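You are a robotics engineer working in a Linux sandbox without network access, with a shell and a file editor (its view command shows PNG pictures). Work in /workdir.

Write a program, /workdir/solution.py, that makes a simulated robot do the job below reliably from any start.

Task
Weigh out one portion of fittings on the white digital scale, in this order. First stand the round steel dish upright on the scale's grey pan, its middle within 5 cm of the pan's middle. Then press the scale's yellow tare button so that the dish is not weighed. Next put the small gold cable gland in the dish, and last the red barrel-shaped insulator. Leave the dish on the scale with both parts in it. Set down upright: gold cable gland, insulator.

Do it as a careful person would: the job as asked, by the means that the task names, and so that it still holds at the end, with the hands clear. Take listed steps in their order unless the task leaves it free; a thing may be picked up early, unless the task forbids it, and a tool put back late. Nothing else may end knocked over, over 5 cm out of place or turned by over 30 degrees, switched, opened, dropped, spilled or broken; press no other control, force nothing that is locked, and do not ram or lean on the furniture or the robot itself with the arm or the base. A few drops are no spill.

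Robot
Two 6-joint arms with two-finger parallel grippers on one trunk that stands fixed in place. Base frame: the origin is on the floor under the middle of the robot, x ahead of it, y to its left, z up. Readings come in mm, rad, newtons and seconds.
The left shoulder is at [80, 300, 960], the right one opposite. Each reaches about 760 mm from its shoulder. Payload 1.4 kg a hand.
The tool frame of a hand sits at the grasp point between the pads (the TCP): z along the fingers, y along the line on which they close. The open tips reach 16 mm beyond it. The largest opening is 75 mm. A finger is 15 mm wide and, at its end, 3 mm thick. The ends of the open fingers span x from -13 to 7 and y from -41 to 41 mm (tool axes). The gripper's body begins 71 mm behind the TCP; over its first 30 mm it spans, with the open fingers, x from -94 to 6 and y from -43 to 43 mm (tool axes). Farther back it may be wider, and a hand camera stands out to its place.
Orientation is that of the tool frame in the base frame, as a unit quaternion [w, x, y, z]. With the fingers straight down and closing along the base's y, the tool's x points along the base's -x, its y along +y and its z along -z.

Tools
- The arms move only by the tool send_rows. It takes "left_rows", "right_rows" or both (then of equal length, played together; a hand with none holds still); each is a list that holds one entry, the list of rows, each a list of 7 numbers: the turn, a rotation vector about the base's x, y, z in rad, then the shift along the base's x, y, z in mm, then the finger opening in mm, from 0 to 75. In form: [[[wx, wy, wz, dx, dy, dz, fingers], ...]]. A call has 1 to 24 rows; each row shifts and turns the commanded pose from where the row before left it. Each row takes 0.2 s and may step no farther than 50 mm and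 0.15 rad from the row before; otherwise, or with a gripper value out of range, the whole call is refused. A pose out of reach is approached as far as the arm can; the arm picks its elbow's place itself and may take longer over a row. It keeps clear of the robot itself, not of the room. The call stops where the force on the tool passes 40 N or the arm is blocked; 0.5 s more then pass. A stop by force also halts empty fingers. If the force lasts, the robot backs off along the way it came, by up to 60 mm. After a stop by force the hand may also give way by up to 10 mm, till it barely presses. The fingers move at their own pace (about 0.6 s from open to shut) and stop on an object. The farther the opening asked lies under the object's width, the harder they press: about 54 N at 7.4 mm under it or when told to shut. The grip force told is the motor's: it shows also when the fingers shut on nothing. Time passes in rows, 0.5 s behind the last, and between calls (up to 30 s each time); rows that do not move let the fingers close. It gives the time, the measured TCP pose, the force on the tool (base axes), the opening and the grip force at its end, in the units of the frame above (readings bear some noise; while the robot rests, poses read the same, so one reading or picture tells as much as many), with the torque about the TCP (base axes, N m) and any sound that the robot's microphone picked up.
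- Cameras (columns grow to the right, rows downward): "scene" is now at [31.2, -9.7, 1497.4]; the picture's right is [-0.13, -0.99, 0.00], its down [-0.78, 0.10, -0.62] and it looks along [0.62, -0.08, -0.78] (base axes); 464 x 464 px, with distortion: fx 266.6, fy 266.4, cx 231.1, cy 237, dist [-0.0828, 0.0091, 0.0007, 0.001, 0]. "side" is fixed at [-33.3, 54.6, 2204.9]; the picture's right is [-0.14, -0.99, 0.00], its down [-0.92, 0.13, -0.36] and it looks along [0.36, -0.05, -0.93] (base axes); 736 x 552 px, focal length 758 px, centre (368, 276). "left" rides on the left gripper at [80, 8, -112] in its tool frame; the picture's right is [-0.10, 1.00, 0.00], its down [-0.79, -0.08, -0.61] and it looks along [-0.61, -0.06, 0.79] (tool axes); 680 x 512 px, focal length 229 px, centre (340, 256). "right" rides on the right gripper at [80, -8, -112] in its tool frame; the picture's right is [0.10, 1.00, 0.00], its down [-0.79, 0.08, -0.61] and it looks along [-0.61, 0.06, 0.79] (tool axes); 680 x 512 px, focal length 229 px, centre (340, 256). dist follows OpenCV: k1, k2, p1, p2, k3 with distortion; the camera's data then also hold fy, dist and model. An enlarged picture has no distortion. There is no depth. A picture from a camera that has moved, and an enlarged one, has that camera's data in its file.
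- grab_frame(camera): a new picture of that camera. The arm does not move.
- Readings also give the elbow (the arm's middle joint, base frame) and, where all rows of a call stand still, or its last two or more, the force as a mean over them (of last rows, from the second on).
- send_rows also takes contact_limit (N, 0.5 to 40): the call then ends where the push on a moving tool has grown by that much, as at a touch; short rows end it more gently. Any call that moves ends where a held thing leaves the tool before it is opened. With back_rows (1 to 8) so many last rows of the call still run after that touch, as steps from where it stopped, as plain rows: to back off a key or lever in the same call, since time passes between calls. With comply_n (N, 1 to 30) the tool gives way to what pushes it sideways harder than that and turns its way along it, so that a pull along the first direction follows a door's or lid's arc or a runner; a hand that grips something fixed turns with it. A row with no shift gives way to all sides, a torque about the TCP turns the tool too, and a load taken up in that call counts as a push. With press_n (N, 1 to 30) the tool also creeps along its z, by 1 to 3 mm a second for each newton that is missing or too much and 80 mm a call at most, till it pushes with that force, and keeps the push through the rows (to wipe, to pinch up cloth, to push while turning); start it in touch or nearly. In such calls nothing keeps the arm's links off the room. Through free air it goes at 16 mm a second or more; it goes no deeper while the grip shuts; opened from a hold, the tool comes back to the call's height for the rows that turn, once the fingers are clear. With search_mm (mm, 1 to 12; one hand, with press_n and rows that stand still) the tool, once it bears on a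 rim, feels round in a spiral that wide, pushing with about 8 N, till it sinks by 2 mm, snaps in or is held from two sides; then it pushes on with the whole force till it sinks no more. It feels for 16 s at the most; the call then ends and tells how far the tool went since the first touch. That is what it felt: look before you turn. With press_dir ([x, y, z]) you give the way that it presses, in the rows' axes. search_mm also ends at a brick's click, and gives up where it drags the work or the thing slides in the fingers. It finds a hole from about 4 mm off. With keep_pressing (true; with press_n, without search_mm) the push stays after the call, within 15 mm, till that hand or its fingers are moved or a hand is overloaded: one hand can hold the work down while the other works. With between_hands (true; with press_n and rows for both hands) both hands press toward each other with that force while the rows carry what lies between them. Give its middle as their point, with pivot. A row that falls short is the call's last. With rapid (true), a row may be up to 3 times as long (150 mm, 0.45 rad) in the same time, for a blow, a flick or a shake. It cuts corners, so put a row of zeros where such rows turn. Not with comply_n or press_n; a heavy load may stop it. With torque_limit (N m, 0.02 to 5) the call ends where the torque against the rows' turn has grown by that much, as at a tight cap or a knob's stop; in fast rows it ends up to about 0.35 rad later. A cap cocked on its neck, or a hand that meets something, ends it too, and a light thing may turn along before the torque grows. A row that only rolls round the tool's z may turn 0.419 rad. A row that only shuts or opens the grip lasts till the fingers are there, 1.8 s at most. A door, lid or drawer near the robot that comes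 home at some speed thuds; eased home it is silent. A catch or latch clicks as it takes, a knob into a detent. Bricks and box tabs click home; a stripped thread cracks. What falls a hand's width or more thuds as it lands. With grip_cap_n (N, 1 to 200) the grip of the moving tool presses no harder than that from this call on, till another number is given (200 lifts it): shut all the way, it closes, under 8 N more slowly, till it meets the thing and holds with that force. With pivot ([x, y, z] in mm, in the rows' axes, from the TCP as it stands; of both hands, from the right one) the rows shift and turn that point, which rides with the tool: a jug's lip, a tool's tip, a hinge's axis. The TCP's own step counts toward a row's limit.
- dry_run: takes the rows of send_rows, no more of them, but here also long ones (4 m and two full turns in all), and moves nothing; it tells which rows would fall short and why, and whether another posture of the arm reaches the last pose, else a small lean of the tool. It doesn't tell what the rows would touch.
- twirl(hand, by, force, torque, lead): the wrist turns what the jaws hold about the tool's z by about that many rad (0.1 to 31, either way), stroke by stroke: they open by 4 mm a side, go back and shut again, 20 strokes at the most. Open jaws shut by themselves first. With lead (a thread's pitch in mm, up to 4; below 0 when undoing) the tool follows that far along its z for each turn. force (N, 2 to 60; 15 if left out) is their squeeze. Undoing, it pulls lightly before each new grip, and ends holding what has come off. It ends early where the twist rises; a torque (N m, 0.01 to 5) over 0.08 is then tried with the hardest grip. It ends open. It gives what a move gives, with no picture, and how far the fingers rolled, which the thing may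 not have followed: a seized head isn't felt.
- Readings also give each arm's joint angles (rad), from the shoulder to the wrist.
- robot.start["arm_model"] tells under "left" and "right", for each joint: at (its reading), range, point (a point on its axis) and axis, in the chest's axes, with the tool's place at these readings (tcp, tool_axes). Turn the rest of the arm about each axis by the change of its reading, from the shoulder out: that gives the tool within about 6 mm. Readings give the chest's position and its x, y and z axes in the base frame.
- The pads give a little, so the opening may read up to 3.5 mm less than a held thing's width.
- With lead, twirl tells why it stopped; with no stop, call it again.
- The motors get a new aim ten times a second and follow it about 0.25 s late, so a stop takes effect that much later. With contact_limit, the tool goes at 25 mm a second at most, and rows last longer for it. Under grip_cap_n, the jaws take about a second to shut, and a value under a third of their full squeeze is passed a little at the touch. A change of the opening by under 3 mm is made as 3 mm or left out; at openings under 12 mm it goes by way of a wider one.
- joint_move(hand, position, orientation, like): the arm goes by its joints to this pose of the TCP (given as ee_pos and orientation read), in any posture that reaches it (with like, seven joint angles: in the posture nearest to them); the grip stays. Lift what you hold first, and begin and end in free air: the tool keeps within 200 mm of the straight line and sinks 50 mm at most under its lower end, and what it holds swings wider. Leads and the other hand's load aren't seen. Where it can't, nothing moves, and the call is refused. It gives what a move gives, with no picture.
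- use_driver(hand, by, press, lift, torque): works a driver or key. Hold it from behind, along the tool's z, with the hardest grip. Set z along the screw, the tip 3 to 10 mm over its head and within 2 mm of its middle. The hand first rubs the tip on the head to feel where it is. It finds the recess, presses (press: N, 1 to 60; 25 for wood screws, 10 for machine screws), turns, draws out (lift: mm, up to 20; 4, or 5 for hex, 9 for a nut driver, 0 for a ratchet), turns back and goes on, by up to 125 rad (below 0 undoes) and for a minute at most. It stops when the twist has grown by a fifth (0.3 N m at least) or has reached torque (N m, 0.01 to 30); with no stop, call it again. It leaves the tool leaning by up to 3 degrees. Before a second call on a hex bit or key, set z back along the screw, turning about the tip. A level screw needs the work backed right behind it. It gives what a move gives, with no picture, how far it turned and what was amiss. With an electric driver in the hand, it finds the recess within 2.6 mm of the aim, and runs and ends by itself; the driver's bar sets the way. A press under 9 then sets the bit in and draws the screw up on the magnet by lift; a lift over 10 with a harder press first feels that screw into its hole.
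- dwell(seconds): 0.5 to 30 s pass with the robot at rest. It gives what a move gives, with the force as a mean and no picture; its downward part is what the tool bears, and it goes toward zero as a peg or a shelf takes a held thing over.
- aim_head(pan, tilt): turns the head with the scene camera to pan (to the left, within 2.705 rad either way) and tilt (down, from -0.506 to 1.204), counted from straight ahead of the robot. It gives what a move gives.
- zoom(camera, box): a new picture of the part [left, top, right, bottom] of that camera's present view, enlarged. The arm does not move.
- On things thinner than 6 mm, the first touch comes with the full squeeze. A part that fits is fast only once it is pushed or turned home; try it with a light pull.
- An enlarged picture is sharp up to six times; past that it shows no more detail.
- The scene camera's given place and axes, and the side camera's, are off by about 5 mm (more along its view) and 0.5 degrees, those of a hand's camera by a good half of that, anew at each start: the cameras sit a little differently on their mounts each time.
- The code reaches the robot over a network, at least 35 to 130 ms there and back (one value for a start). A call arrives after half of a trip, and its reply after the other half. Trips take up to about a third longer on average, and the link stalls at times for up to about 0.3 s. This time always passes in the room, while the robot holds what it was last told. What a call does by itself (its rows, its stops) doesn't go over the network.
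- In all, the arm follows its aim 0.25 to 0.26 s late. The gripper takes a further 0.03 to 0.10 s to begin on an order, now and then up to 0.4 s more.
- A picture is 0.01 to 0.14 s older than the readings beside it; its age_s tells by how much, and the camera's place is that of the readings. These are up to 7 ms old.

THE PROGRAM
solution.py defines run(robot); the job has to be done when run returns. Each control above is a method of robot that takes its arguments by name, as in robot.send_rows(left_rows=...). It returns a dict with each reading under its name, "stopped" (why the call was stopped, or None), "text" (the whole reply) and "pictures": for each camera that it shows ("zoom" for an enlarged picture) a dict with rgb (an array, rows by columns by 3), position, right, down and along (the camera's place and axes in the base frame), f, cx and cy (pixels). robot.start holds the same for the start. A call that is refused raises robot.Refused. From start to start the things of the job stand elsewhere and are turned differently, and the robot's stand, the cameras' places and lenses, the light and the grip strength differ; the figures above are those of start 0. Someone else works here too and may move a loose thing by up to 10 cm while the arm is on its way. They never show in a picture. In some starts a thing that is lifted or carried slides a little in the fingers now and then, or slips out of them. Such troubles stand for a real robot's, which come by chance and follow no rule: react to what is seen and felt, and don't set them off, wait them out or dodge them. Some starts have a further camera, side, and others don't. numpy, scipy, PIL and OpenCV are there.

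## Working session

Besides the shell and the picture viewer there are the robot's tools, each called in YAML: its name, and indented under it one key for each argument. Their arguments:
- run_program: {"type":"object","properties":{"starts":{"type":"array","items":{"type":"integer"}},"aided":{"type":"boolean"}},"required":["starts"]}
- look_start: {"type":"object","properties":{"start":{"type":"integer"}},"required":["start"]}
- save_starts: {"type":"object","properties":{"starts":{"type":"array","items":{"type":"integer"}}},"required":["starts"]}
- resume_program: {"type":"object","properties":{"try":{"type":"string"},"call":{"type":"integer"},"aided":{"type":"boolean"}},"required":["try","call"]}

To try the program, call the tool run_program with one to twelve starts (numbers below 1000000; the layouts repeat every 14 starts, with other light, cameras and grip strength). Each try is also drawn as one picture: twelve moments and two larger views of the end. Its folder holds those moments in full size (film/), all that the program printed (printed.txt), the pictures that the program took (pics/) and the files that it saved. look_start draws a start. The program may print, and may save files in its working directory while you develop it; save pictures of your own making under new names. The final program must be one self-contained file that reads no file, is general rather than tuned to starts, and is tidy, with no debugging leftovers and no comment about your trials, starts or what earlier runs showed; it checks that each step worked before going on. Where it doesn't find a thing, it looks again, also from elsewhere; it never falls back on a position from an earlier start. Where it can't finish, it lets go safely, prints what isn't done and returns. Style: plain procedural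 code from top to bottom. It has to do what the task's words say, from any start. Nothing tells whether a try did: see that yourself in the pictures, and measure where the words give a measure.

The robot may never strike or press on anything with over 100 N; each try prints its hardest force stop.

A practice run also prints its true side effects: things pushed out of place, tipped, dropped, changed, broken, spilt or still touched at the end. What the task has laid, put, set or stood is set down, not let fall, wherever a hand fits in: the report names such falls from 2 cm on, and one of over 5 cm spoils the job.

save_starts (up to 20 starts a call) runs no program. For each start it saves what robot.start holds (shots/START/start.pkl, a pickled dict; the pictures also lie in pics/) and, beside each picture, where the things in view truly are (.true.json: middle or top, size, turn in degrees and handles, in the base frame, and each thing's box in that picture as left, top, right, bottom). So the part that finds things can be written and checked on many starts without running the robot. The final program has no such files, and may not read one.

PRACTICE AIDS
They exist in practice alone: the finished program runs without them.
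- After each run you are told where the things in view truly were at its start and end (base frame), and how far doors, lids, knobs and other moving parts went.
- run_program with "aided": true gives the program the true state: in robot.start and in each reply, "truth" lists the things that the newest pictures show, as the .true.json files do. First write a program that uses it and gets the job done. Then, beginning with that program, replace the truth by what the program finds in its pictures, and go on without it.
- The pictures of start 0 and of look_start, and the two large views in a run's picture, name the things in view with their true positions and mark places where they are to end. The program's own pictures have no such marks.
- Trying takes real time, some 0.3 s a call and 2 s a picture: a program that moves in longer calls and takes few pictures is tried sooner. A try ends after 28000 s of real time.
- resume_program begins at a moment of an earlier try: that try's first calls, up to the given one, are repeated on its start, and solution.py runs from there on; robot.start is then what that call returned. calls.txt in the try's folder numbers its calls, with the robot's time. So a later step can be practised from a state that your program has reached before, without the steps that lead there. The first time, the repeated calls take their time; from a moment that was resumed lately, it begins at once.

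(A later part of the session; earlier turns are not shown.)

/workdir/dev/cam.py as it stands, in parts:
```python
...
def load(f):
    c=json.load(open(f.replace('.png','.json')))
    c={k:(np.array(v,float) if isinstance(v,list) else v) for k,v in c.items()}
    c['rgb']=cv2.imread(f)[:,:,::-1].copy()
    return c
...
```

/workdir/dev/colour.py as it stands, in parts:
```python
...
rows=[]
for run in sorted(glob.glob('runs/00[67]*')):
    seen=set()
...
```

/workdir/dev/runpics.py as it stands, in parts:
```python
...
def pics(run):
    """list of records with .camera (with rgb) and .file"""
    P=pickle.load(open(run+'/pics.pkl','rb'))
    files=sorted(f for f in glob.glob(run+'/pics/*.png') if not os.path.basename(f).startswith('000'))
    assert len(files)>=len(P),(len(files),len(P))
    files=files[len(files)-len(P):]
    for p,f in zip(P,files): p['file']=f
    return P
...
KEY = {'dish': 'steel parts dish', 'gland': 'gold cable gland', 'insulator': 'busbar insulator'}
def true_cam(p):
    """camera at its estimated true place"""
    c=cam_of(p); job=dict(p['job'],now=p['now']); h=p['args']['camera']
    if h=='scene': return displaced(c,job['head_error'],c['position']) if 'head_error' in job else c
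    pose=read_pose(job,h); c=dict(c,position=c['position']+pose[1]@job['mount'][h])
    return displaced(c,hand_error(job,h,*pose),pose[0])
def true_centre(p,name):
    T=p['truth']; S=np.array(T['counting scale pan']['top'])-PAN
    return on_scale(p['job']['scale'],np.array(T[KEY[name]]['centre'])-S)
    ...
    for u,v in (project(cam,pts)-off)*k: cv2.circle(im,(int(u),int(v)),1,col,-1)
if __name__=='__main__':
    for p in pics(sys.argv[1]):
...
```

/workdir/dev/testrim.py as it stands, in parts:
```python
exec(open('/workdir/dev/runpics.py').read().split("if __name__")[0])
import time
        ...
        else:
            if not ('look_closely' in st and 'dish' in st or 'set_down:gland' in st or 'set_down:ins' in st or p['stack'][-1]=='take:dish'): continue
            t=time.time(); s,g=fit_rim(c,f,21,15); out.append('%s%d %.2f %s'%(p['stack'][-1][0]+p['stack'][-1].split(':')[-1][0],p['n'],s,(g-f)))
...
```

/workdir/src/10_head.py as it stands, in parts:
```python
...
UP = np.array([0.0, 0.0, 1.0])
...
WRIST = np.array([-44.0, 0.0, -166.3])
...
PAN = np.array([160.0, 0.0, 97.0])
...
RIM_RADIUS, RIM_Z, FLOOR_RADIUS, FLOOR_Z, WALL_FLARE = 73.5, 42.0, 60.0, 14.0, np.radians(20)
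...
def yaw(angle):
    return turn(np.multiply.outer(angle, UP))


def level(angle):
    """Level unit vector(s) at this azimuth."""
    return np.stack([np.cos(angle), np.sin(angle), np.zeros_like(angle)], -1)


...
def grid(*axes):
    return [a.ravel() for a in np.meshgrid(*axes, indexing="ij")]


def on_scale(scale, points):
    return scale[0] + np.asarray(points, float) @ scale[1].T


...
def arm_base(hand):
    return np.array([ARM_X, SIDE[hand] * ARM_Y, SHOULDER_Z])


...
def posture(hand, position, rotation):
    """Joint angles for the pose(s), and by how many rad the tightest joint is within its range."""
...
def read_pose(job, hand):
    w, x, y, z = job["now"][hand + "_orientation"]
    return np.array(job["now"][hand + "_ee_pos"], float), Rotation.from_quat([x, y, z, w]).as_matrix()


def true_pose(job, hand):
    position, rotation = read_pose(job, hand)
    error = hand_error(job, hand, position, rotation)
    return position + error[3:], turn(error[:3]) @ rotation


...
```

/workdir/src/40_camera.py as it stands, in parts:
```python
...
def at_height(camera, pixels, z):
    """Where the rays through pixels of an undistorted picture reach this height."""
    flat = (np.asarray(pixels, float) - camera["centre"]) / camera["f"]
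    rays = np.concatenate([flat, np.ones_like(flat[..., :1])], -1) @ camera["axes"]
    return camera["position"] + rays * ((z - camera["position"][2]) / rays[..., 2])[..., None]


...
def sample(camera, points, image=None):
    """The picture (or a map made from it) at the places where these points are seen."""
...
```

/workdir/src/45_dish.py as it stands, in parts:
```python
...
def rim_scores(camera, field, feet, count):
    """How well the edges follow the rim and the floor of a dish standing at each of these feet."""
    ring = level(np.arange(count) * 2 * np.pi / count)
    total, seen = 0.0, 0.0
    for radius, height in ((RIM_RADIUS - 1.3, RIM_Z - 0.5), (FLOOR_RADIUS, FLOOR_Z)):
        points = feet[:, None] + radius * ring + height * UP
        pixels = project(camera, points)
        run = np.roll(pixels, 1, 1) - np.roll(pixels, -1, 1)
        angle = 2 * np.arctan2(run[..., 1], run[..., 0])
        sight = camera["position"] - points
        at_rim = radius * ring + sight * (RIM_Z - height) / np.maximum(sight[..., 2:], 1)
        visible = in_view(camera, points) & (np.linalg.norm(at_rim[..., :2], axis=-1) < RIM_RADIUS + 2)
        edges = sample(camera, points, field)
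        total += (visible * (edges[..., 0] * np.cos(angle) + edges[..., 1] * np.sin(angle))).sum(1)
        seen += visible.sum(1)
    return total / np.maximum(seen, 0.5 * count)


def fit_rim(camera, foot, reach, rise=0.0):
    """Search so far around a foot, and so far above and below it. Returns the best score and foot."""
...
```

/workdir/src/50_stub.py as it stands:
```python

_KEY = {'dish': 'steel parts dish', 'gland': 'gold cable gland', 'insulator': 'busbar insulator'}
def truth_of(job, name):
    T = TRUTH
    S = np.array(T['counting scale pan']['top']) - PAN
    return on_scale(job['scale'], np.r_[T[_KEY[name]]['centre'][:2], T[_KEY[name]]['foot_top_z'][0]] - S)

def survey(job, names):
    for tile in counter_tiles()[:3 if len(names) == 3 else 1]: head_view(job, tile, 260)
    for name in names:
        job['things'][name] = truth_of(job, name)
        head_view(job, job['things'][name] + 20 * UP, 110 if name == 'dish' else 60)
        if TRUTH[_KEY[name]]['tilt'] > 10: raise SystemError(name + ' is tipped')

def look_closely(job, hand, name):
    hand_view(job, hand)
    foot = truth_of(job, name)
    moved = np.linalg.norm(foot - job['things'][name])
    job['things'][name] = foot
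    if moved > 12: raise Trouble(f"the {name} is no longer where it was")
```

View /tmp/m.png

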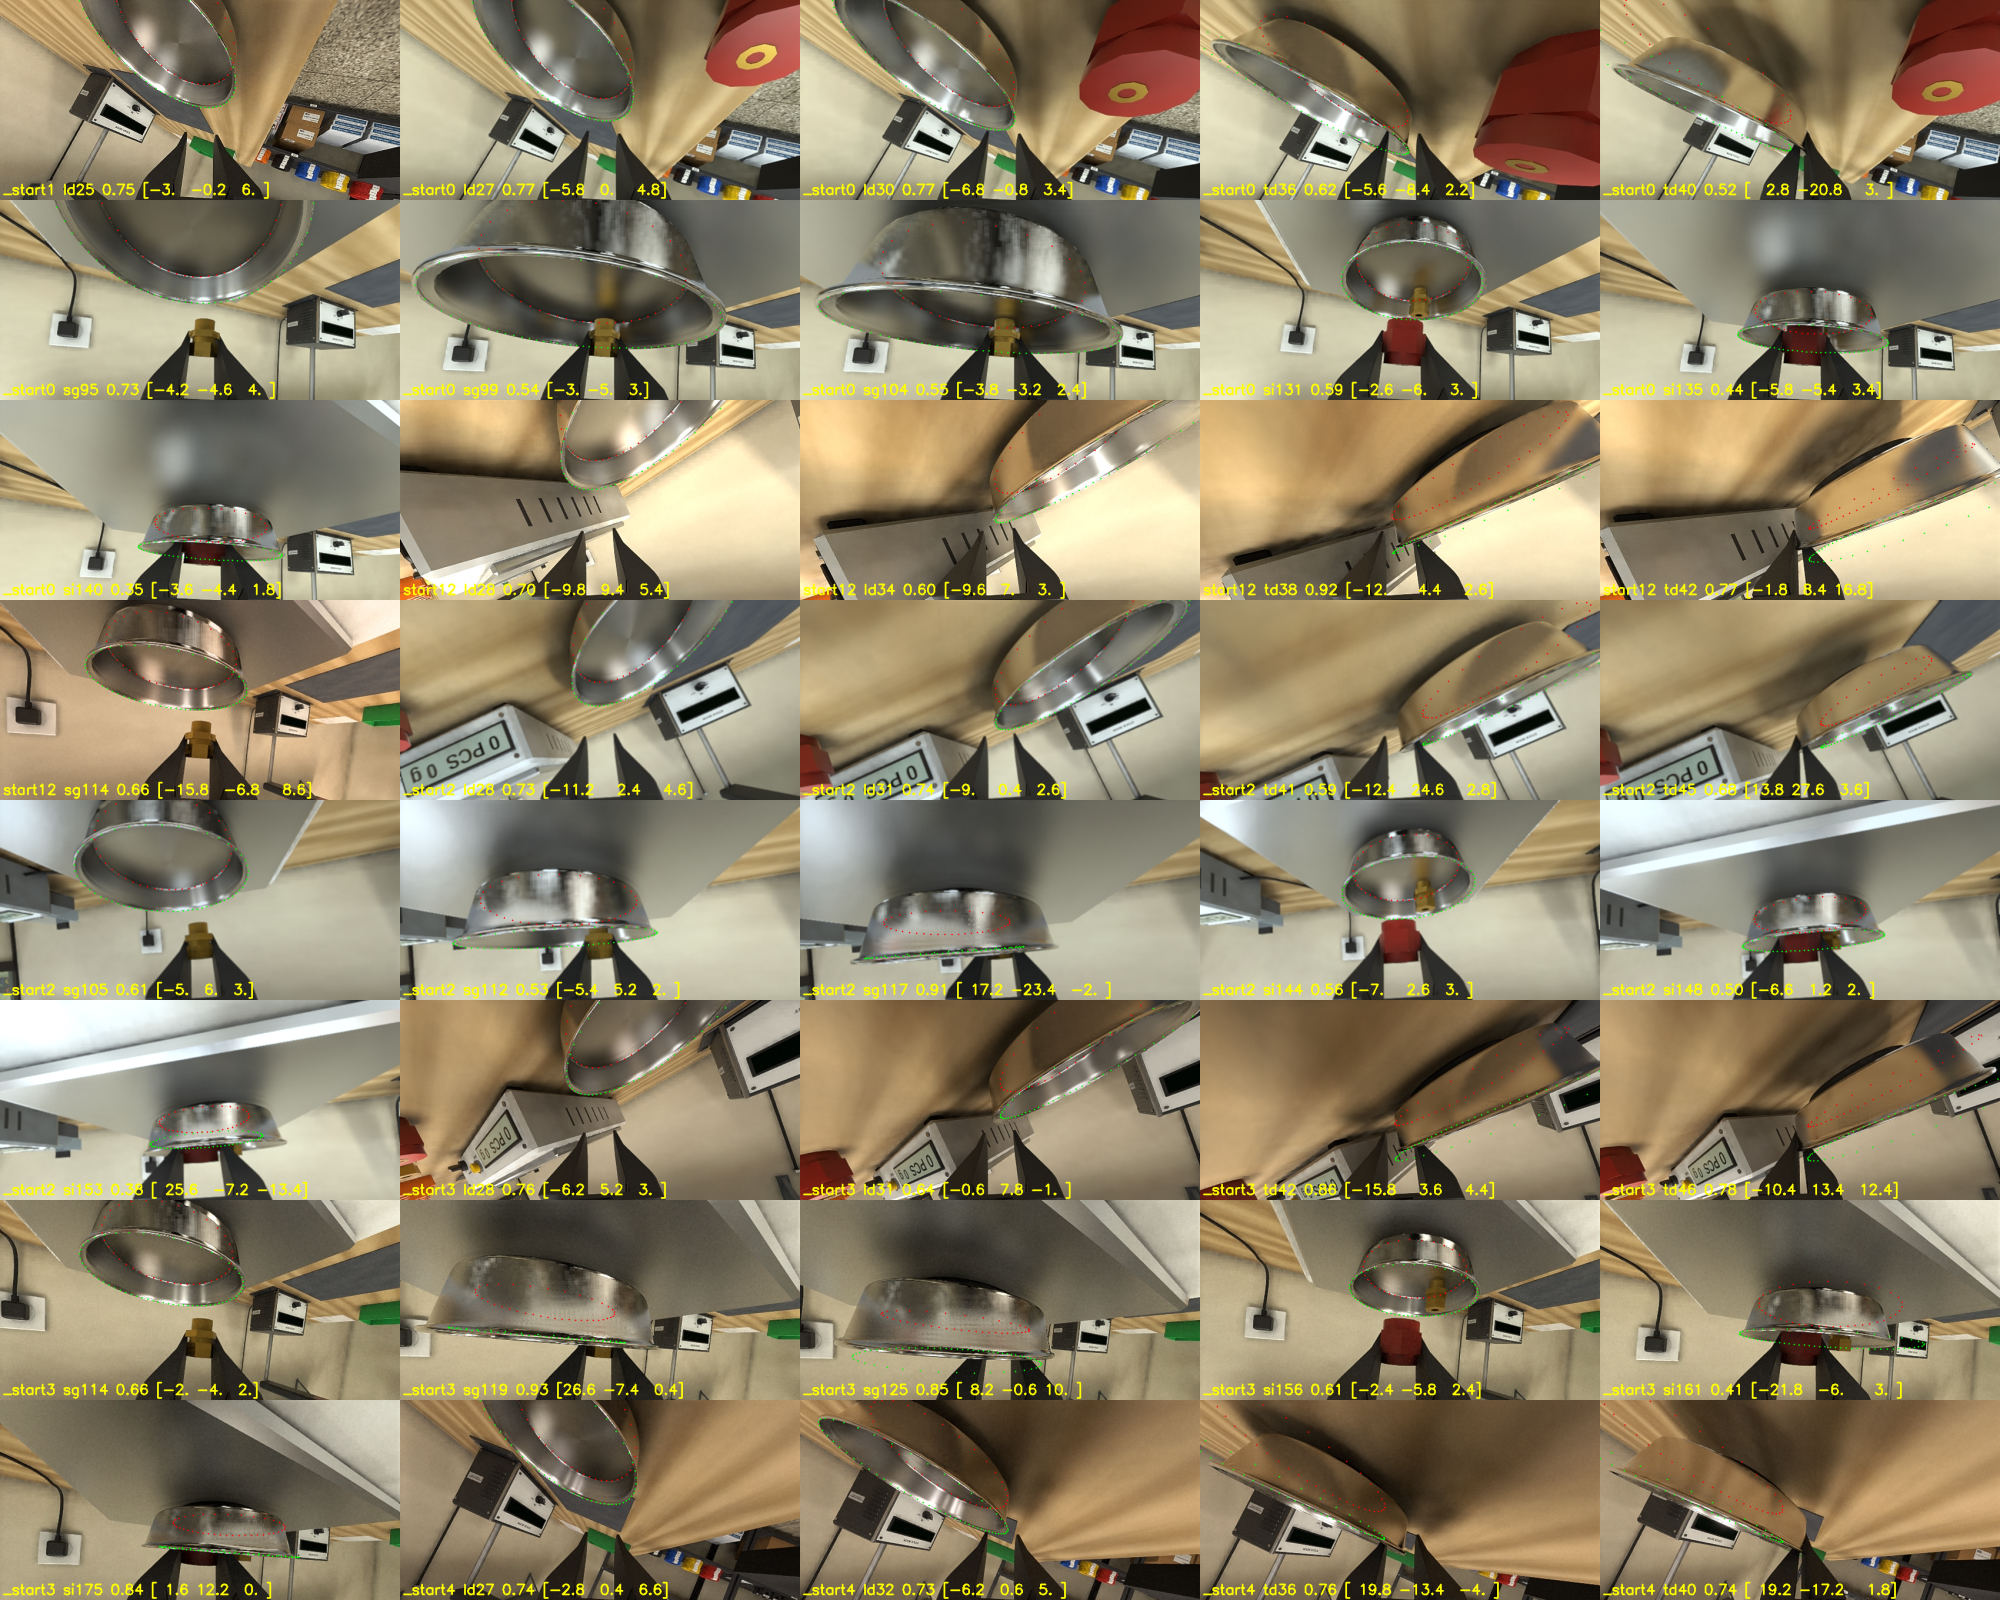

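```bash
cd /workdir && export OMP_NUM_THREADS=1 OPENBLAS_NUM_THREADS=1; cat > /tmp/t.py <<'EOF'
exec(open('/workdir/dev/runpics.py').read().split("if __name__")[0])
rs=np.arange(54,80,0.5); acc={}
for run in sorted(glob.glob('runs/00[67]*')):
    P=pics(run); done=set()
    p=P[5]; S=np.array(p['truth']['counting scale pan']['top'])-PAN
    print(run[-8:],'scale-true',p['job']['scale'][0]-S,'yaw %.2f'%np.degrees(np.arctan2(p['job']['scale'][1][1,0],p['job']['scale'][1][0,0])),'err',np.round(np.degrees(p['job']['head_error'][:3]),2),p['job']['head_error'][3:],'dish',p['truth'][KEY['dish']]['centre'],p['truth'][KEY['dish']]['size'],S)
    for p in P:
        if 'scale' not in p['job'] or 'box' not in p['args'] or p['args']['box'][2]-p['args']['box'][0]>100: continue
        c=true_cam(p); f=true_centre(p,'dish')-21*UP
        mid=at_height(c,np.array(c['rgb'].shape[1::-1])/2,f[2]+30)
        k=f[2]>900
        if np.linalg.norm((mid-f)[:2])>40 or k in done: continue
        done.add(k); s,g=fit_rim(c,f,9)
        for z in (41.5,14):
            a=np.radians(np.r_[-100:-75:2,76:101:2])+np.arctan2(g[1],g[0]-30)
            pts=g+rs[:,None,None]*level(a)+z*UP
            acc.setdefault((k,z),[]).append(sample(c,pts).mean((1,2)))
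import matplotlib; matplotlib.use('Agg'); import matplotlib.pyplot as plt
fig,ax=plt.subplots(2,2,figsize=(11,6))
for a,(k,v) in zip(ax.ravel(),acc.items()): a.plot(rs,np.array(v).T); a.set_title(str(k)); a.grid()
plt.savefig('/tmp/m.png',dpi=90)
EOF
python3 /tmp/t.py
```

```text
6_start1 scale-true [ 6.9 -2.8  0. ] yaw 0.28 err [ 0.1 -0.5 -0. ] [-0.1  0.   4. ] dish [507.0, 110.0, 881.0] [150.0, 146.0, 42.0] [ 525. -157.  860.]
7_start0 scale-true [ 7.4 -1.   0. ] yaw 0.08 err [-0.1 -0.2  0. ] [ 0.   0.  -3.9] dish [499.0, 116.0, 881.0] [150.0, 146.0, 42.0] [ 439. -150.  860.]
_start12 scale-true [5.9 1.  0. ] yaw 0.32 err [ 0.4 -0.4 -0. ] [-0.1 -0.   5.5] dish [674.0, 194.0, 881.0] [150.0, 146.0, 42.0] [525. -63. 860.]
7_start2 scale-true [5.9 4.9 0. ] yaw -0.16 err [-0.3 -0.1  0. ] [-0.   0.   1.1] dish [510.0, 449.0, 881.0] [150.0, 146.0, 42.0] [523. 150. 860.]
7_start3 scale-true [ 2.  -1.8  0. ] yaw -0.26 err [-0.3 -0.   0. ] [ 0.   0.  -0.7] dish [585.0, 225.0, 881.0] [150.0, 146.0, 42.0] [525. -49. 860.]
7_start4 scale-true [10.5 -2.9  0. ] yaw 0.04 err [ 0.  -0.1 -0. ] [-0.   0.   0.5] dish [572.0, 157.0, 881.0] [150.0, 146.0, 42.0] [ 475. -192.  860.]
7_start5 scale-true [-3.7 -2.5  0. ] yaw -0.31 err [ 0.2 -0.1 -0. ] [-0.  -0.   2.5] dish [550.0, 22.0, 881.0] [150.0, 146.0, 42.0] [ 506. -250.  860.]
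7_start6 scale-true [ 4.2 -7.9  0. ] yaw -0.39 err [-0.2 -0.1  0. ] [-0.   0.1 -1.1] dish [637.0, 77.0, 881.0] [150.0, 146.0, 42.0] [ 462. -200.  860.]
7_start7 scale-true [-1.2  0.7  0. ] yaw 0.34 err [ 0.3 -0.1 -0. ] [ 0.  -0.  -1.6] dish [517.0, 246.0, 881.0] [150.0, 146.0, 42.0] [533. -50. 860.]Traceback (most recent call last):
  File "/tmp/t.py", line 18, in <module>
    import matplotlib; matplotlib.use('Agg'); import matplotlib.pyplot as plt
    ^^^^^^^^^^^^^^^^^
ModuleNotFoundError: No module named 'matplotlib'
```

```bash
cd /workdir && export OMP_NUM_THREADS=1 OPENBLAS_NUM_THREADS=1; cat > /tmp/t.py <<'EOF'
exec(open('/workdir/dev/runpics.py').read().split("if __name__")[0])
ims=[]
for run in ['runs/007_start0','runs/007_start6']:
    P=pics(run); done=set()
    for p in P:
        if 'scale' not in p['job'] or 'box' not in p['args'] or p['args']['box'][2]-p['args']['box'][0]>100: continue
        c=true_cam(p); f=true_centre(p,'dish')-21*UP
        mid=at_height(c,np.array(c['rgb'].shape[1::-1])/2,f[2]+30)
        k=f[2]>900
        if np.linalg.norm((mid-f)[:2])>40 or k in done: continue
        done.add(k)
        for z,r0 in((42,73),(14,60)):
            a,r=np.meshgrid(np.radians(np.arange(0,360,0.25)),np.arange(r0+8,r0-8,-0.125))
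            im=sample(c,f+r[...,None]*level(a)+z*UP).astype(np.uint8)[...,::-1].copy()
            for q in (r0-5,r0,r0+5): im[int((r0+8-q)*8),::6]=(0,255,0)
            im[:,::360]=(0,0,255)
            cv2.putText(im,'%s z%d r%d'%(run[-6:],z,r0),(5,15),0,0.5,(0,255,255),1); ims.append(im)
cv2.imwrite('/tmp/m.png',np.vstack(ims))
EOF
python3 /tmp/t.py
```

```text
(no output)
```

View /tmp/m.png

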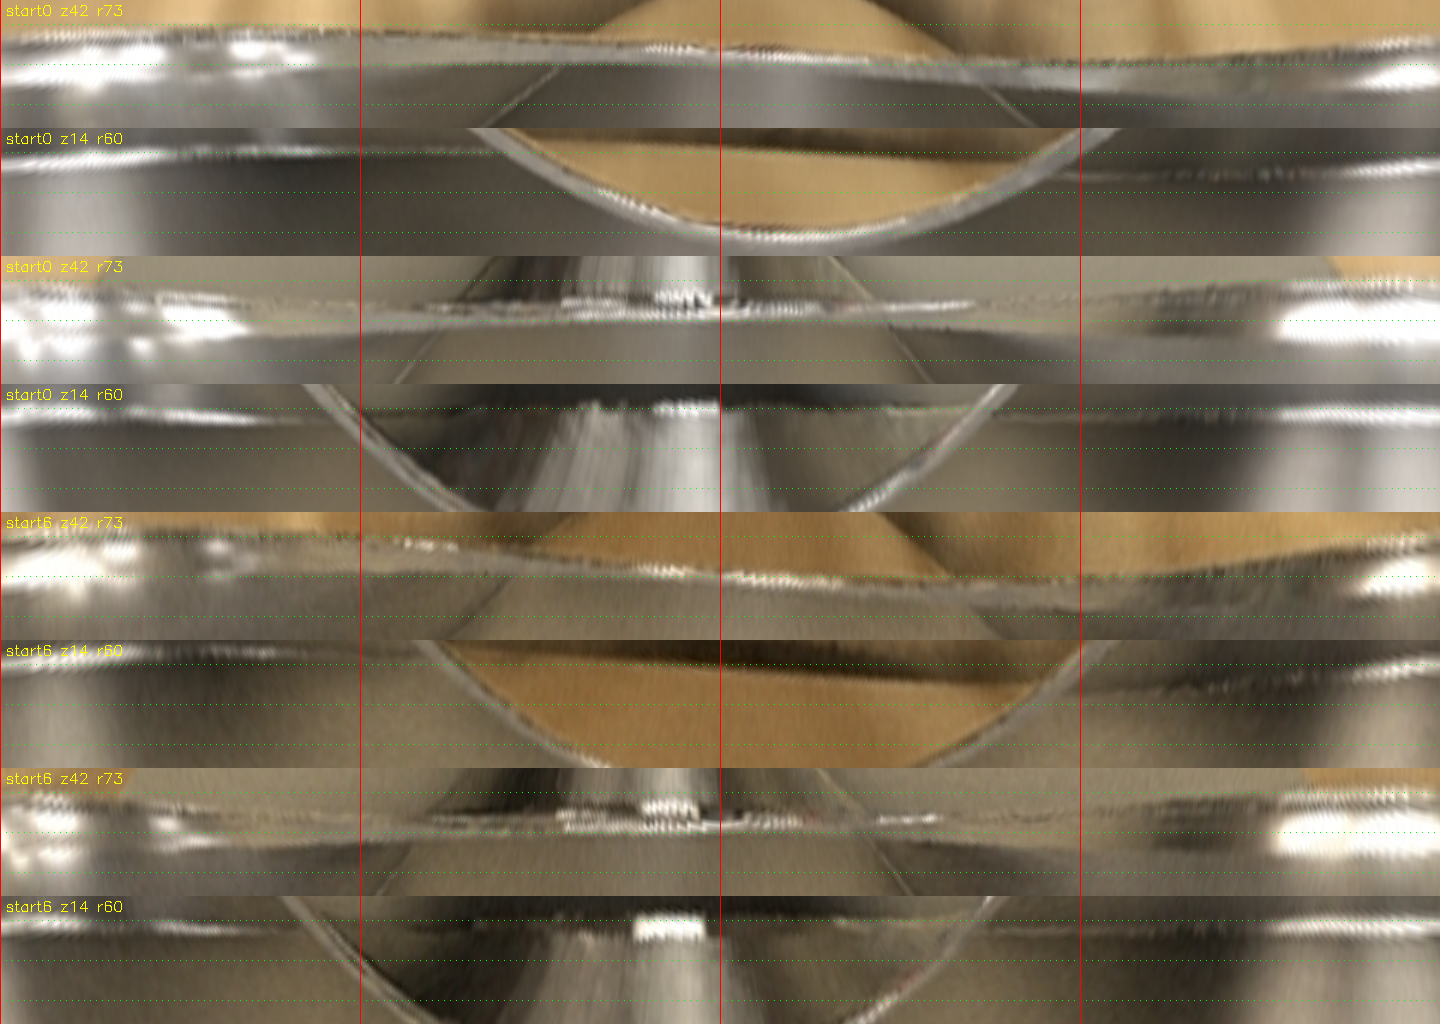

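```bash
cd /workdir && export OMP_NUM_THREADS=1 OPENBLAS_NUM_THREADS=1; cat > /tmp/t.py <<'EOF'
exec(open('/workdir/dev/runpics.py').read().split("if __name__")[0])
src=open('src/45_dish.py').read().replace("((RIM_RADIUS - 1.3, RIM_Z - 0.5), (FLOOR_RADIUS, FLOOR_Z))","CIRC").replace("RIM_RADIUS + 2","76")
exec(src)
data=[]
for run in sorted(glob.glob('runs/007*')):
    if '12' in run: continue
    P=pics(run); head=None
    for p in P:
        if 'scale' not in p['job'] or KEY['dish'] not in p['truth']: continue
        st=' '.join(p['stack'])
        if 'box' in p['args']:
            if p['args']['box'][2]-p['args']['box'][0]>100: continue
            c=true_cam(p); f=true_centre(p,'dish')-21*UP
            mid=at_height(c,np.array(c['rgb'].shape[1::-1])/2,f[2]+30)
            if np.linalg.norm((mid-f)[:2])<40: head=(c,f)
        elif p['args']['camera'] in p['job']['mount'] and ('look_closely' in st and 'dish' in st or 'set_down:gland' in st or 'set_down:ins' in st):
            c=true_cam(p)
            if c['position'][2]-head[1][2]>80: data.append((head,c))
print(len(data))
for CIRC in [((74,41),(63.5,14)),((74.5,41),(63.5,14)),((74.5,41),(64.5,12)),((75,41),(64,14)),((74,41),(62.5,16))]:
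    H=[];D=[];S=[]
    for (hc,f),c in data:
        s0,g0=fit_rim(hc,f,6); s,g=fit_rim(c,g0,12,9); H.append(g0-f); D.append(g-g0); S.append((s0,s))
    H,D=np.array(H),np.array(D); lo=np.array([d[0][1][2]<900 for d in data])
    print(CIRC,np.round(np.mean(S,0),3),'head',H[lo].mean(0),H[~lo].mean(0),'hand counter',D[lo].mean(0),D[lo].std(0),'pan',D[~lo].mean(0),D[~lo].std(0))
EOF
python3 /tmp/t.py; grep -n "@@ busbar" runs/007_start7/log.txt | head -5
```

```text
22
((74, 41), (63.5, 14)) [0.7 0.7] head [1.6 1.3 0. ] [ 2.4 -1.4  0. ] hand counter [-4.2  0.8  2.9] [2.6 1.3 1. ] pan [-0.3 -0.5 -1.3] [2.4 2.7 3.1]
((74.5, 41), (63.5, 14)) [0.7 0.7] head [1.6 1.4 0. ] [ 2.3 -1.4  0. ] hand counter [-3.4  1.4  2.5] [2.3 1.3 0.9] pan [ 0.3 -0.4 -1.5] [2.7 2.3 3. ]
((74.5, 41), (64.5, 12)) [0.7 0.7] head [2.  1.5 0. ] [ 2.8 -1.   0. ] hand counter [-4.6  1.6  3.3] [1.7 1.  1.1] pan [-0.4 -0.4 -1.1] [2.6 2.2 2.7]
((75, 41), (64, 14)) [0.7 0.7] head [1.1 1.5 0. ] [ 1.9 -1.   0. ] hand counter [-2.2  1.8  2. ] [2.2 1.6 1. ] pan [ 1.8 -0.2 -2.4] [3.1 2.5 3.1]
((74, 41), (62.5, 16)) [0.7 0.6] head [1.  1.2 0. ] [ 1.6 -1.3  0. ] hand counter [-3.1  0.6  1.9] [2.1 1.3 1.5] pan [ 2.1  0.1 -3.3] [2.3 3.1 3.3]
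230:    @@ busbar insulator [392.7 127.9 880. ] tilt 0 yaw 54.0 moved [ 1. -3.  0.] from tcp [ 1.1 -3.6 -5.6]
232:    @@ busbar insulator [392.7 127.9 916. ] tilt 1 yaw 54.0 moved [ 0.  0. 36.] from tcp [ 1.4 -4.2 31.8]
238:    @@ busbar insulator [434.1  62.1 878. ] tilt 90 yaw -46.0 moved [ 41. -66. -38.] from tcp [ 41.3 -68.8 -43.5]
```

```bash
cd /workdir && export OMP_NUM_THREADS=1 OPENBLAS_NUM_THREADS=1; diff <(cat src/10_head.py src/20_motion.py src/30_plan.py src/40_camera.py src/50_stub.py src/60_steps.py) runs/008_start12/solution.py | head -50 | cut -c1-220; ls runs/008_start12; cat runs/008_start12/printed.txt | cut -c1-200 | head -50
```

```text
285,906d284
< # ---------------------------------------------------------------- planning
< 
< def finger_balls(opening):
<     """Balls (x, y, z, radius) in tool axes that outline both fingers."""
<     corners = np.array([[5, 1.5, 14.5, 1.5], [-4, 1.5, 14.5, 1.5], [-20, 3, -5, 3], [-52, 5, -35, 5],
<                         [-92, 7, -56, 7], [0, 24, -56, 7], [3, 3.5, -10, 3.5], [5, 1.5, 14.5, 1.5],
<                         [4, 3, -10, 3], [2, 5, -56, 5]])
<     balls = np.concatenate([np.linspace(a, b, 2 + int(np.linalg.norm(a - b) / 9))[1:]
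<                             for a, b in zip(corners, corners[1:])])
<     balls[:, 1] += opening / 2
<     return np.concatenate([balls, balls * [1, -1, 1, 1]])
< 
< 
< def body_balls(hand):
<     """Balls in tool axes that outline the gripper's body, its camera and the wrist."""
<     balls = [[x, y, -82, 14] for x in (-80, -44, -8) for y in (-34, 0, 34)]
<     balls += [[-44, 0, z, 36] for z in (-115, -150, -190, -230)]
<     balls += [[x, SIDE[hand] * 8, -122, 7] for x in (10, 25, 40, 55, 70)]
<     return np.array(balls + [[86, SIDE[hand] * 8, -119, 17]], float)
< 
< 
< def box_distance(points, low, high):
<     beyond = np.maximum(np.subtract(low, points), np.subtract(points, high))
<     return np.linalg.norm(np.maximum(beyond, 0), axis=-1) + np.minimum(beyond.max(-1), 0)
< 
< 
< def post_distance(aside, above):
<     return np.hypot(np.maximum(aside, 0), np.maximum(above, 0)) + np.minimum(np.maximum(aside, above), 0)
< 
< 
< def free_space(job, points, things):
<     """Distance from points to the counter, the scale, other clutter and the given things."""
<     local = (points - job["scale"][0]) @ job["scale"][1]
<     distances = [local[..., 2], post_distance(points[..., 0] - 170, points[..., 2] - 900)]
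<     distances += [box_distance(local, *box) for box in SCALE_BOXES]
<     if job["clutter"] is not None:
<         distances.append(post_distance(job["clutter"].query(points[..., :2])[0] - 3, local[..., 2] - 55))
<     for name, foot in things.items():
<         out, high = np.linalg.norm(points[..., :2] - foot[:2], axis=-1), points[..., 2] - foot[2]
<         if name == "dish":
<             wall = np.array([np.sin(WALL_FLARE), np.cos(WALL_FLARE)])
<             from_rim = np.stack([out - RIM_RADIUS + 2, high - RIM_Z + 2], -1)
<             distances.append(np.linalg.norm(from_rim - np.minimum(from_rim @ wall, 0)[..., None] * wall, axis=-1) - 2)
<             distances.append(post_distance(out - FLOOR_RADIUS, high - FLOOR_Z))
<         else:
<             distances.append(post_distance(out - PARTS[name]["radius"], high - PARTS[name]["height"]))
<     return np.min(distances, 0)
< 
< 
calls.txt
film
film.png
pics
printed.txt
solution.py
sweep.pkl
```

```bash
cd /workdir && export OMP_NUM_THREADS=1 OPENBLAS_NUM_THREADS=1; tail -n +284 runs/008_start12/solution.py | cut -c1-200 | head -40; python3 -c "
import pickle
d=pickle.load(open('runs/008_start12/sweep.pkl','rb')); print(type(d),len(d)); x=d[0]; print(type(x), [ (type(a), list(a.keys())[:12] if isinstance(a,dict) else a) for a in x] if not isinstance(x,dict) else list(x.keys()))" | cut -c1-900
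```

```text
import pickle
def run(robot):
    job = {"robot": robot, "now": robot.dwell(seconds=0.5), "views": {hand: [] for hand in SIDE}, "grip": {'right': 0, 'left': 20}, "load": {hand: NO_LOAD for hand in SIDE}}
    job["aim"] = {hand: read_pose(job, hand) for hand in SIDE}
    robot.grab_frame(camera='right')
    h = 'right'; out = []
    def rec():
        r = robot.dwell(seconds=0.5)
        out.append({k: v for k, v in r.items() if k != 'pictures'})
    rec()
    p, R = read_pose(job, h)
    travel(job, h, (p + 120 * UP, R), step=20); rec()
    for sw, z, rs in ((0.42, 1045, list(range(360, 640, 30)) + [610, 620, 625, 630, 620, 600, 570, 540, 500, 450, 400]), (0.1, 1020, [400, 500, 560, 590, 610, 620, 630, 640, 600, 500])):
        for r in rs:
            travel(job, h, (arm_base(h) + r * level(sw) + (z - 960) * UP, leaning(sw, np.radians(50))), step=20); rec()
    pickle.dump(out, open('sweep.pkl', 'wb'))
<class 'list'> 33
<class 'dict'> ['stopped', 'text', 'time_s', 'left_ee_pos', 'left_orientation', 'left_wrist_force', 'left_mean force', 'left_wrist_torque', 'left_finger_gap', 'left_gripper_force', 'left_joint angles', 'left_elbow', 'right_ee_pos', 'right_orientation', 'right_wrist_force', 'right_mean force', 'right_wrist_torque', 'right_finger_gap', 'right_gripper_force', 'right_joint angles', 'right_elbow', 'chest position', 'chest axes', 'head pan, tilt', 'truth']
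```

```bash
cd /workdir && export OMP_NUM_THREADS=1 OPENBLAS_NUM_THREADS=1; cat > /tmp/t.py <<'EOF'
exec(open('/workdir/dev/runpics.py').read().split("if __name__")[0])
D=pickle.load(open('runs/008_start12/sweep.pkl','rb'))
P=pics('runs/007_start12'); p=[q for q in P if q['n']==114][0]; J=p['job']; h='right'
S=np.array(p['truth']['counting scale pan']['top'])-PAN
off=None
for r in D[2:]:
    job=dict(J,now=r); T={t['name']:t for t in r['truth']}
    if KEY['gland'] not in T: continue
    c=on_scale(J['scale'],np.array(T[KEY['gland']]['centre'])-S)
    rp,rR=read_pose(job,h); tp,tR=true_pose(job,h)
    if off is None: off=tR.T@(c-tp)
    real=c-tR@off
    a0,_=posture(h,rp,rR); a1,_=posture(h,tp,tR); a2,_=posture(h,real,tR)
    def dist(p,R):
        w=p+R@WRIST-arm_base(h); sw=np.arctan2(w[1],w[0]); l=yaw(-sw)@R; pi=np.arctan2(l[0,2],l[2,2])
        return np.hypot(np.hypot(w[0],w[1])-20-74*np.sin(pi),w[2]-74*np.cos(pi))
    print('read',np.degrees(a0[:4]),'d %.1f'%dist(rp,rR),'model-read %.1f'%(dist(tp,tR)-dist(rp,rR)),'real-read %.1f'%(dist(real,tR)-dist(rp,rR)),'real-read ang',np.degrees(a2-a0)[:4],'real-model',yaw(-a0[0])@(real-tp),T[KEY['gland']]['tilt'])
EOF
python3 /tmp/t.py
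```

```text
read [ 23.9 -14.5 100.1  30. ] d 331.7 model-read -6.3 real-read -6.3 real-read ang [ 1.5 -3.6  1.8 -3.1] real-model [0. 0. 0.] 6
read [24.1 -8.7 95.7 29.4] d 346.5 model-read -7.3 real-read -8.4 real-read ang [ 1.3 -3.7  2.5 -3.7] real-model [-0.7 -0.9 -0.8] 5
read [24.2 -2.2 89.7 28.7] d 366.0 model-read -8.4 real-read -9.3 real-read ang [ 1.4 -3.7  2.9 -4.1] real-model [-0.7  0.6 -0.6] 5
read [24.3  4.5 82.8 29.1] d 387.4 model-read -9.3 real-read -9.8 real-read ang [ 1.4 -3.6  3.2 -4.5] real-model [-0.3  0.8 -0.4] 5
read [24.3 11.  75.3 29.3] d 408.8 model-read -10.2 real-read -10.8 real-read ang [ 1.4 -3.7  3.8 -5. ] real-model [-0.5  1.4 -0.5] 6
read [24.4 17.8 66.7 30.7] d 431.3 model-read -10.9 real-read -11.0 real-read ang [ 1.2 -3.8  4.3 -5.4] real-model [-0.3  0.7  0.3] 6
read [24.4 25.1 56.3 34. ] d 455.3 model-read -11.6 real-read -12.5 real-read ang [ 1.2 -4.3  5.6 -6.2] real-model [-0.8  1.2 -0.6] 6
read [24.3 33.6 43.6 38.1] d 479.3 model-read -12.3 real-read -13.6 real-read ang [ 1.2 -5.   7.5 -7.4] real-model [-1.   1.2 -0.9] 6
read [24.4 45.1 23.7 46.4] d 505.2 model-read -13.0 real-read -10.5 real-read ang [ 1.1 -5.   9.5 -9.4] real-model [ 6.4  1.1 -5. ] 5
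read [24.3 50.  14.7 50.3] d 512.0 model-read -13.2 real-read -7.6 real-read ang [  1.   -4.7   9.9 -10.1] real-model [11.4  0.2 -7. ] 5
read [24.3 50.  14.7 50.3] d 512.0 model-read -13.2 real-read -7.6 real-read ang [  1.   -4.7   9.9 -10.1] real-model [11.4  0.2 -7. ] 5
read [24.3 50.  14.7 50.3] d 512.0 model-read -13.2 real-read -7.6 real-read ang [  1.   -4.7   9.9 -10.1] real-model [11.4  0.2 -7. ] 5
read [24.3 50.  14.7 50.3] d 512.0 model-read -13.2 real-read -7.6 real-read ang [  1.   -4.7   9.9 -10.1] real-model [11.4  0.2 -7. ] 5
read [24.3 50.  14.7 50.3] d 512.0 model-read -13.2 real-read -7.6 real-read ang [  1.   -4.7   9.9 -10.1] real-model [11.4  0.2 -7. ] 5
read [24.3 50.  14.7 50.3] d 512.0 model-read -13.2 real-read -7.6 real-read ang [  1.   -4.7   9.9 -10.1] real-model [11.4  0.2 -7. ] 5
read [24.3 47.4 22.4 47.5] d 506.4 model-read -13.3 real-read -9.9 real-read ang [ 1.  -4.9  9.4 -9.4] real-model [ 7.   0.6 -4.8] 4
read [24.2 35.3 42.2 38.9] d 481.6 model-read -12.5 real-read -13.7 real-read ang [ 0.9 -5.1  7.8 -7.6] real-model [-0.7 -0.5 -1.1] 5
read [24.1 27.  54.7 34.7] d 458.5 model-read -11.9 real-read -12.3 real-read ang [ 0.8 -4.2  5.7 -6.3] real-model [-0.3 -1.4 -0.4] 5
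read [24.  17.  68.5 30.8] d 426.7 model-read -10.9 real-read -11.6 real-read ang [ 1.  -3.9  4.4 -5.4] real-model [-0.8 -0.8 -0.1] 5
read [23.9  5.6 81.9 28.5] d 389.9 model-read -9.5 real-read -9.5 real-read ang [ 1.1 -3.6  3.2 -4.4] real-model [-0.3 -0.9  0.4] 5
read [23.8 -5.2 92.6 28. ] d 356.8 model-read -7.9 real-read -8.7 real-read ang [ 1.2 -3.8  2.6 -3.7] real-model [-1.1 -0.7 -0.1] 6
read [ 6.6 -5.4 97.7 23.8] d 339.6 model-read -8.7 real-read -9.0 real-read ang [ 0.9 -4.   2.6 -3.5] real-model [-1.3  2.6  0.6] 5
read [ 6.3 15.4 75.4 24.7] d 408.5 model-read -11.5 real-read -12.7 real-read ang [ 0.7 -4.3  4.5 -5.1] real-model [-2.3  2.   0.9] 5
read [ 6.3 29.9 54.9 30.8] d 458.1 model-read -12.8 real-read -14.3 real-read ang [ 0.6 -4.8  6.5 -6.6] real-model [-1.9  2.   0.2] 9
read [ 6.2 38.6 40.9 35.9] d 483.7 model-read -13.5 real-read -13.8 real-read ang [ 0.6 -5.1  8.  -7.8] real-model [ 0.   2.4 -0.8] 9
read [ 6.1 46.2 27.9 41.2] d 501.0 model-read -13.9 real-read -10.6 real-read ang [ 0.8 -4.5  8.5 -8.9] real-model [ 6.6  4.3 -4.6] 9
read [ 6.1 51.9 17.3 46. ] d 510.3 model-read -14.2 real-read -7.9 real-read ang [ 0.9 -4.4  9.2 -9.7] real-model [11.2  5.2 -6.8] 8
read [ 6.1 53.2 14.9 47. ] d 511.9 model-read -14.3 real-read -6.3 real-read ang [ 0.9 -3.9  8.5 -9.5] real-model [13.   4.8 -6.8] 9
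read [ 6.1 53.2 14.9 47. ] d 511.9 model-read -14.3 real-read -6.3 real-read ang [ 0.9 -3.9  8.5 -9.5] real-model [13.   4.8 -6.8] 9
read [ 6.2 43.8 33.8 38.8] d 493.9 model-read -13.9 real-read -11.9 real-read ang [ 0.7 -4.7  8.1 -8.3] real-model [ 3.9  3.2 -2.7] 7
read [ 6.3 16.9 74.3 25.3] d 411.6 model-read -11.7 real-read -13.1 real-read ang [ 0.5 -4.2  4.7 -5.3] real-model [-2.   0.6  0.4] 8
```

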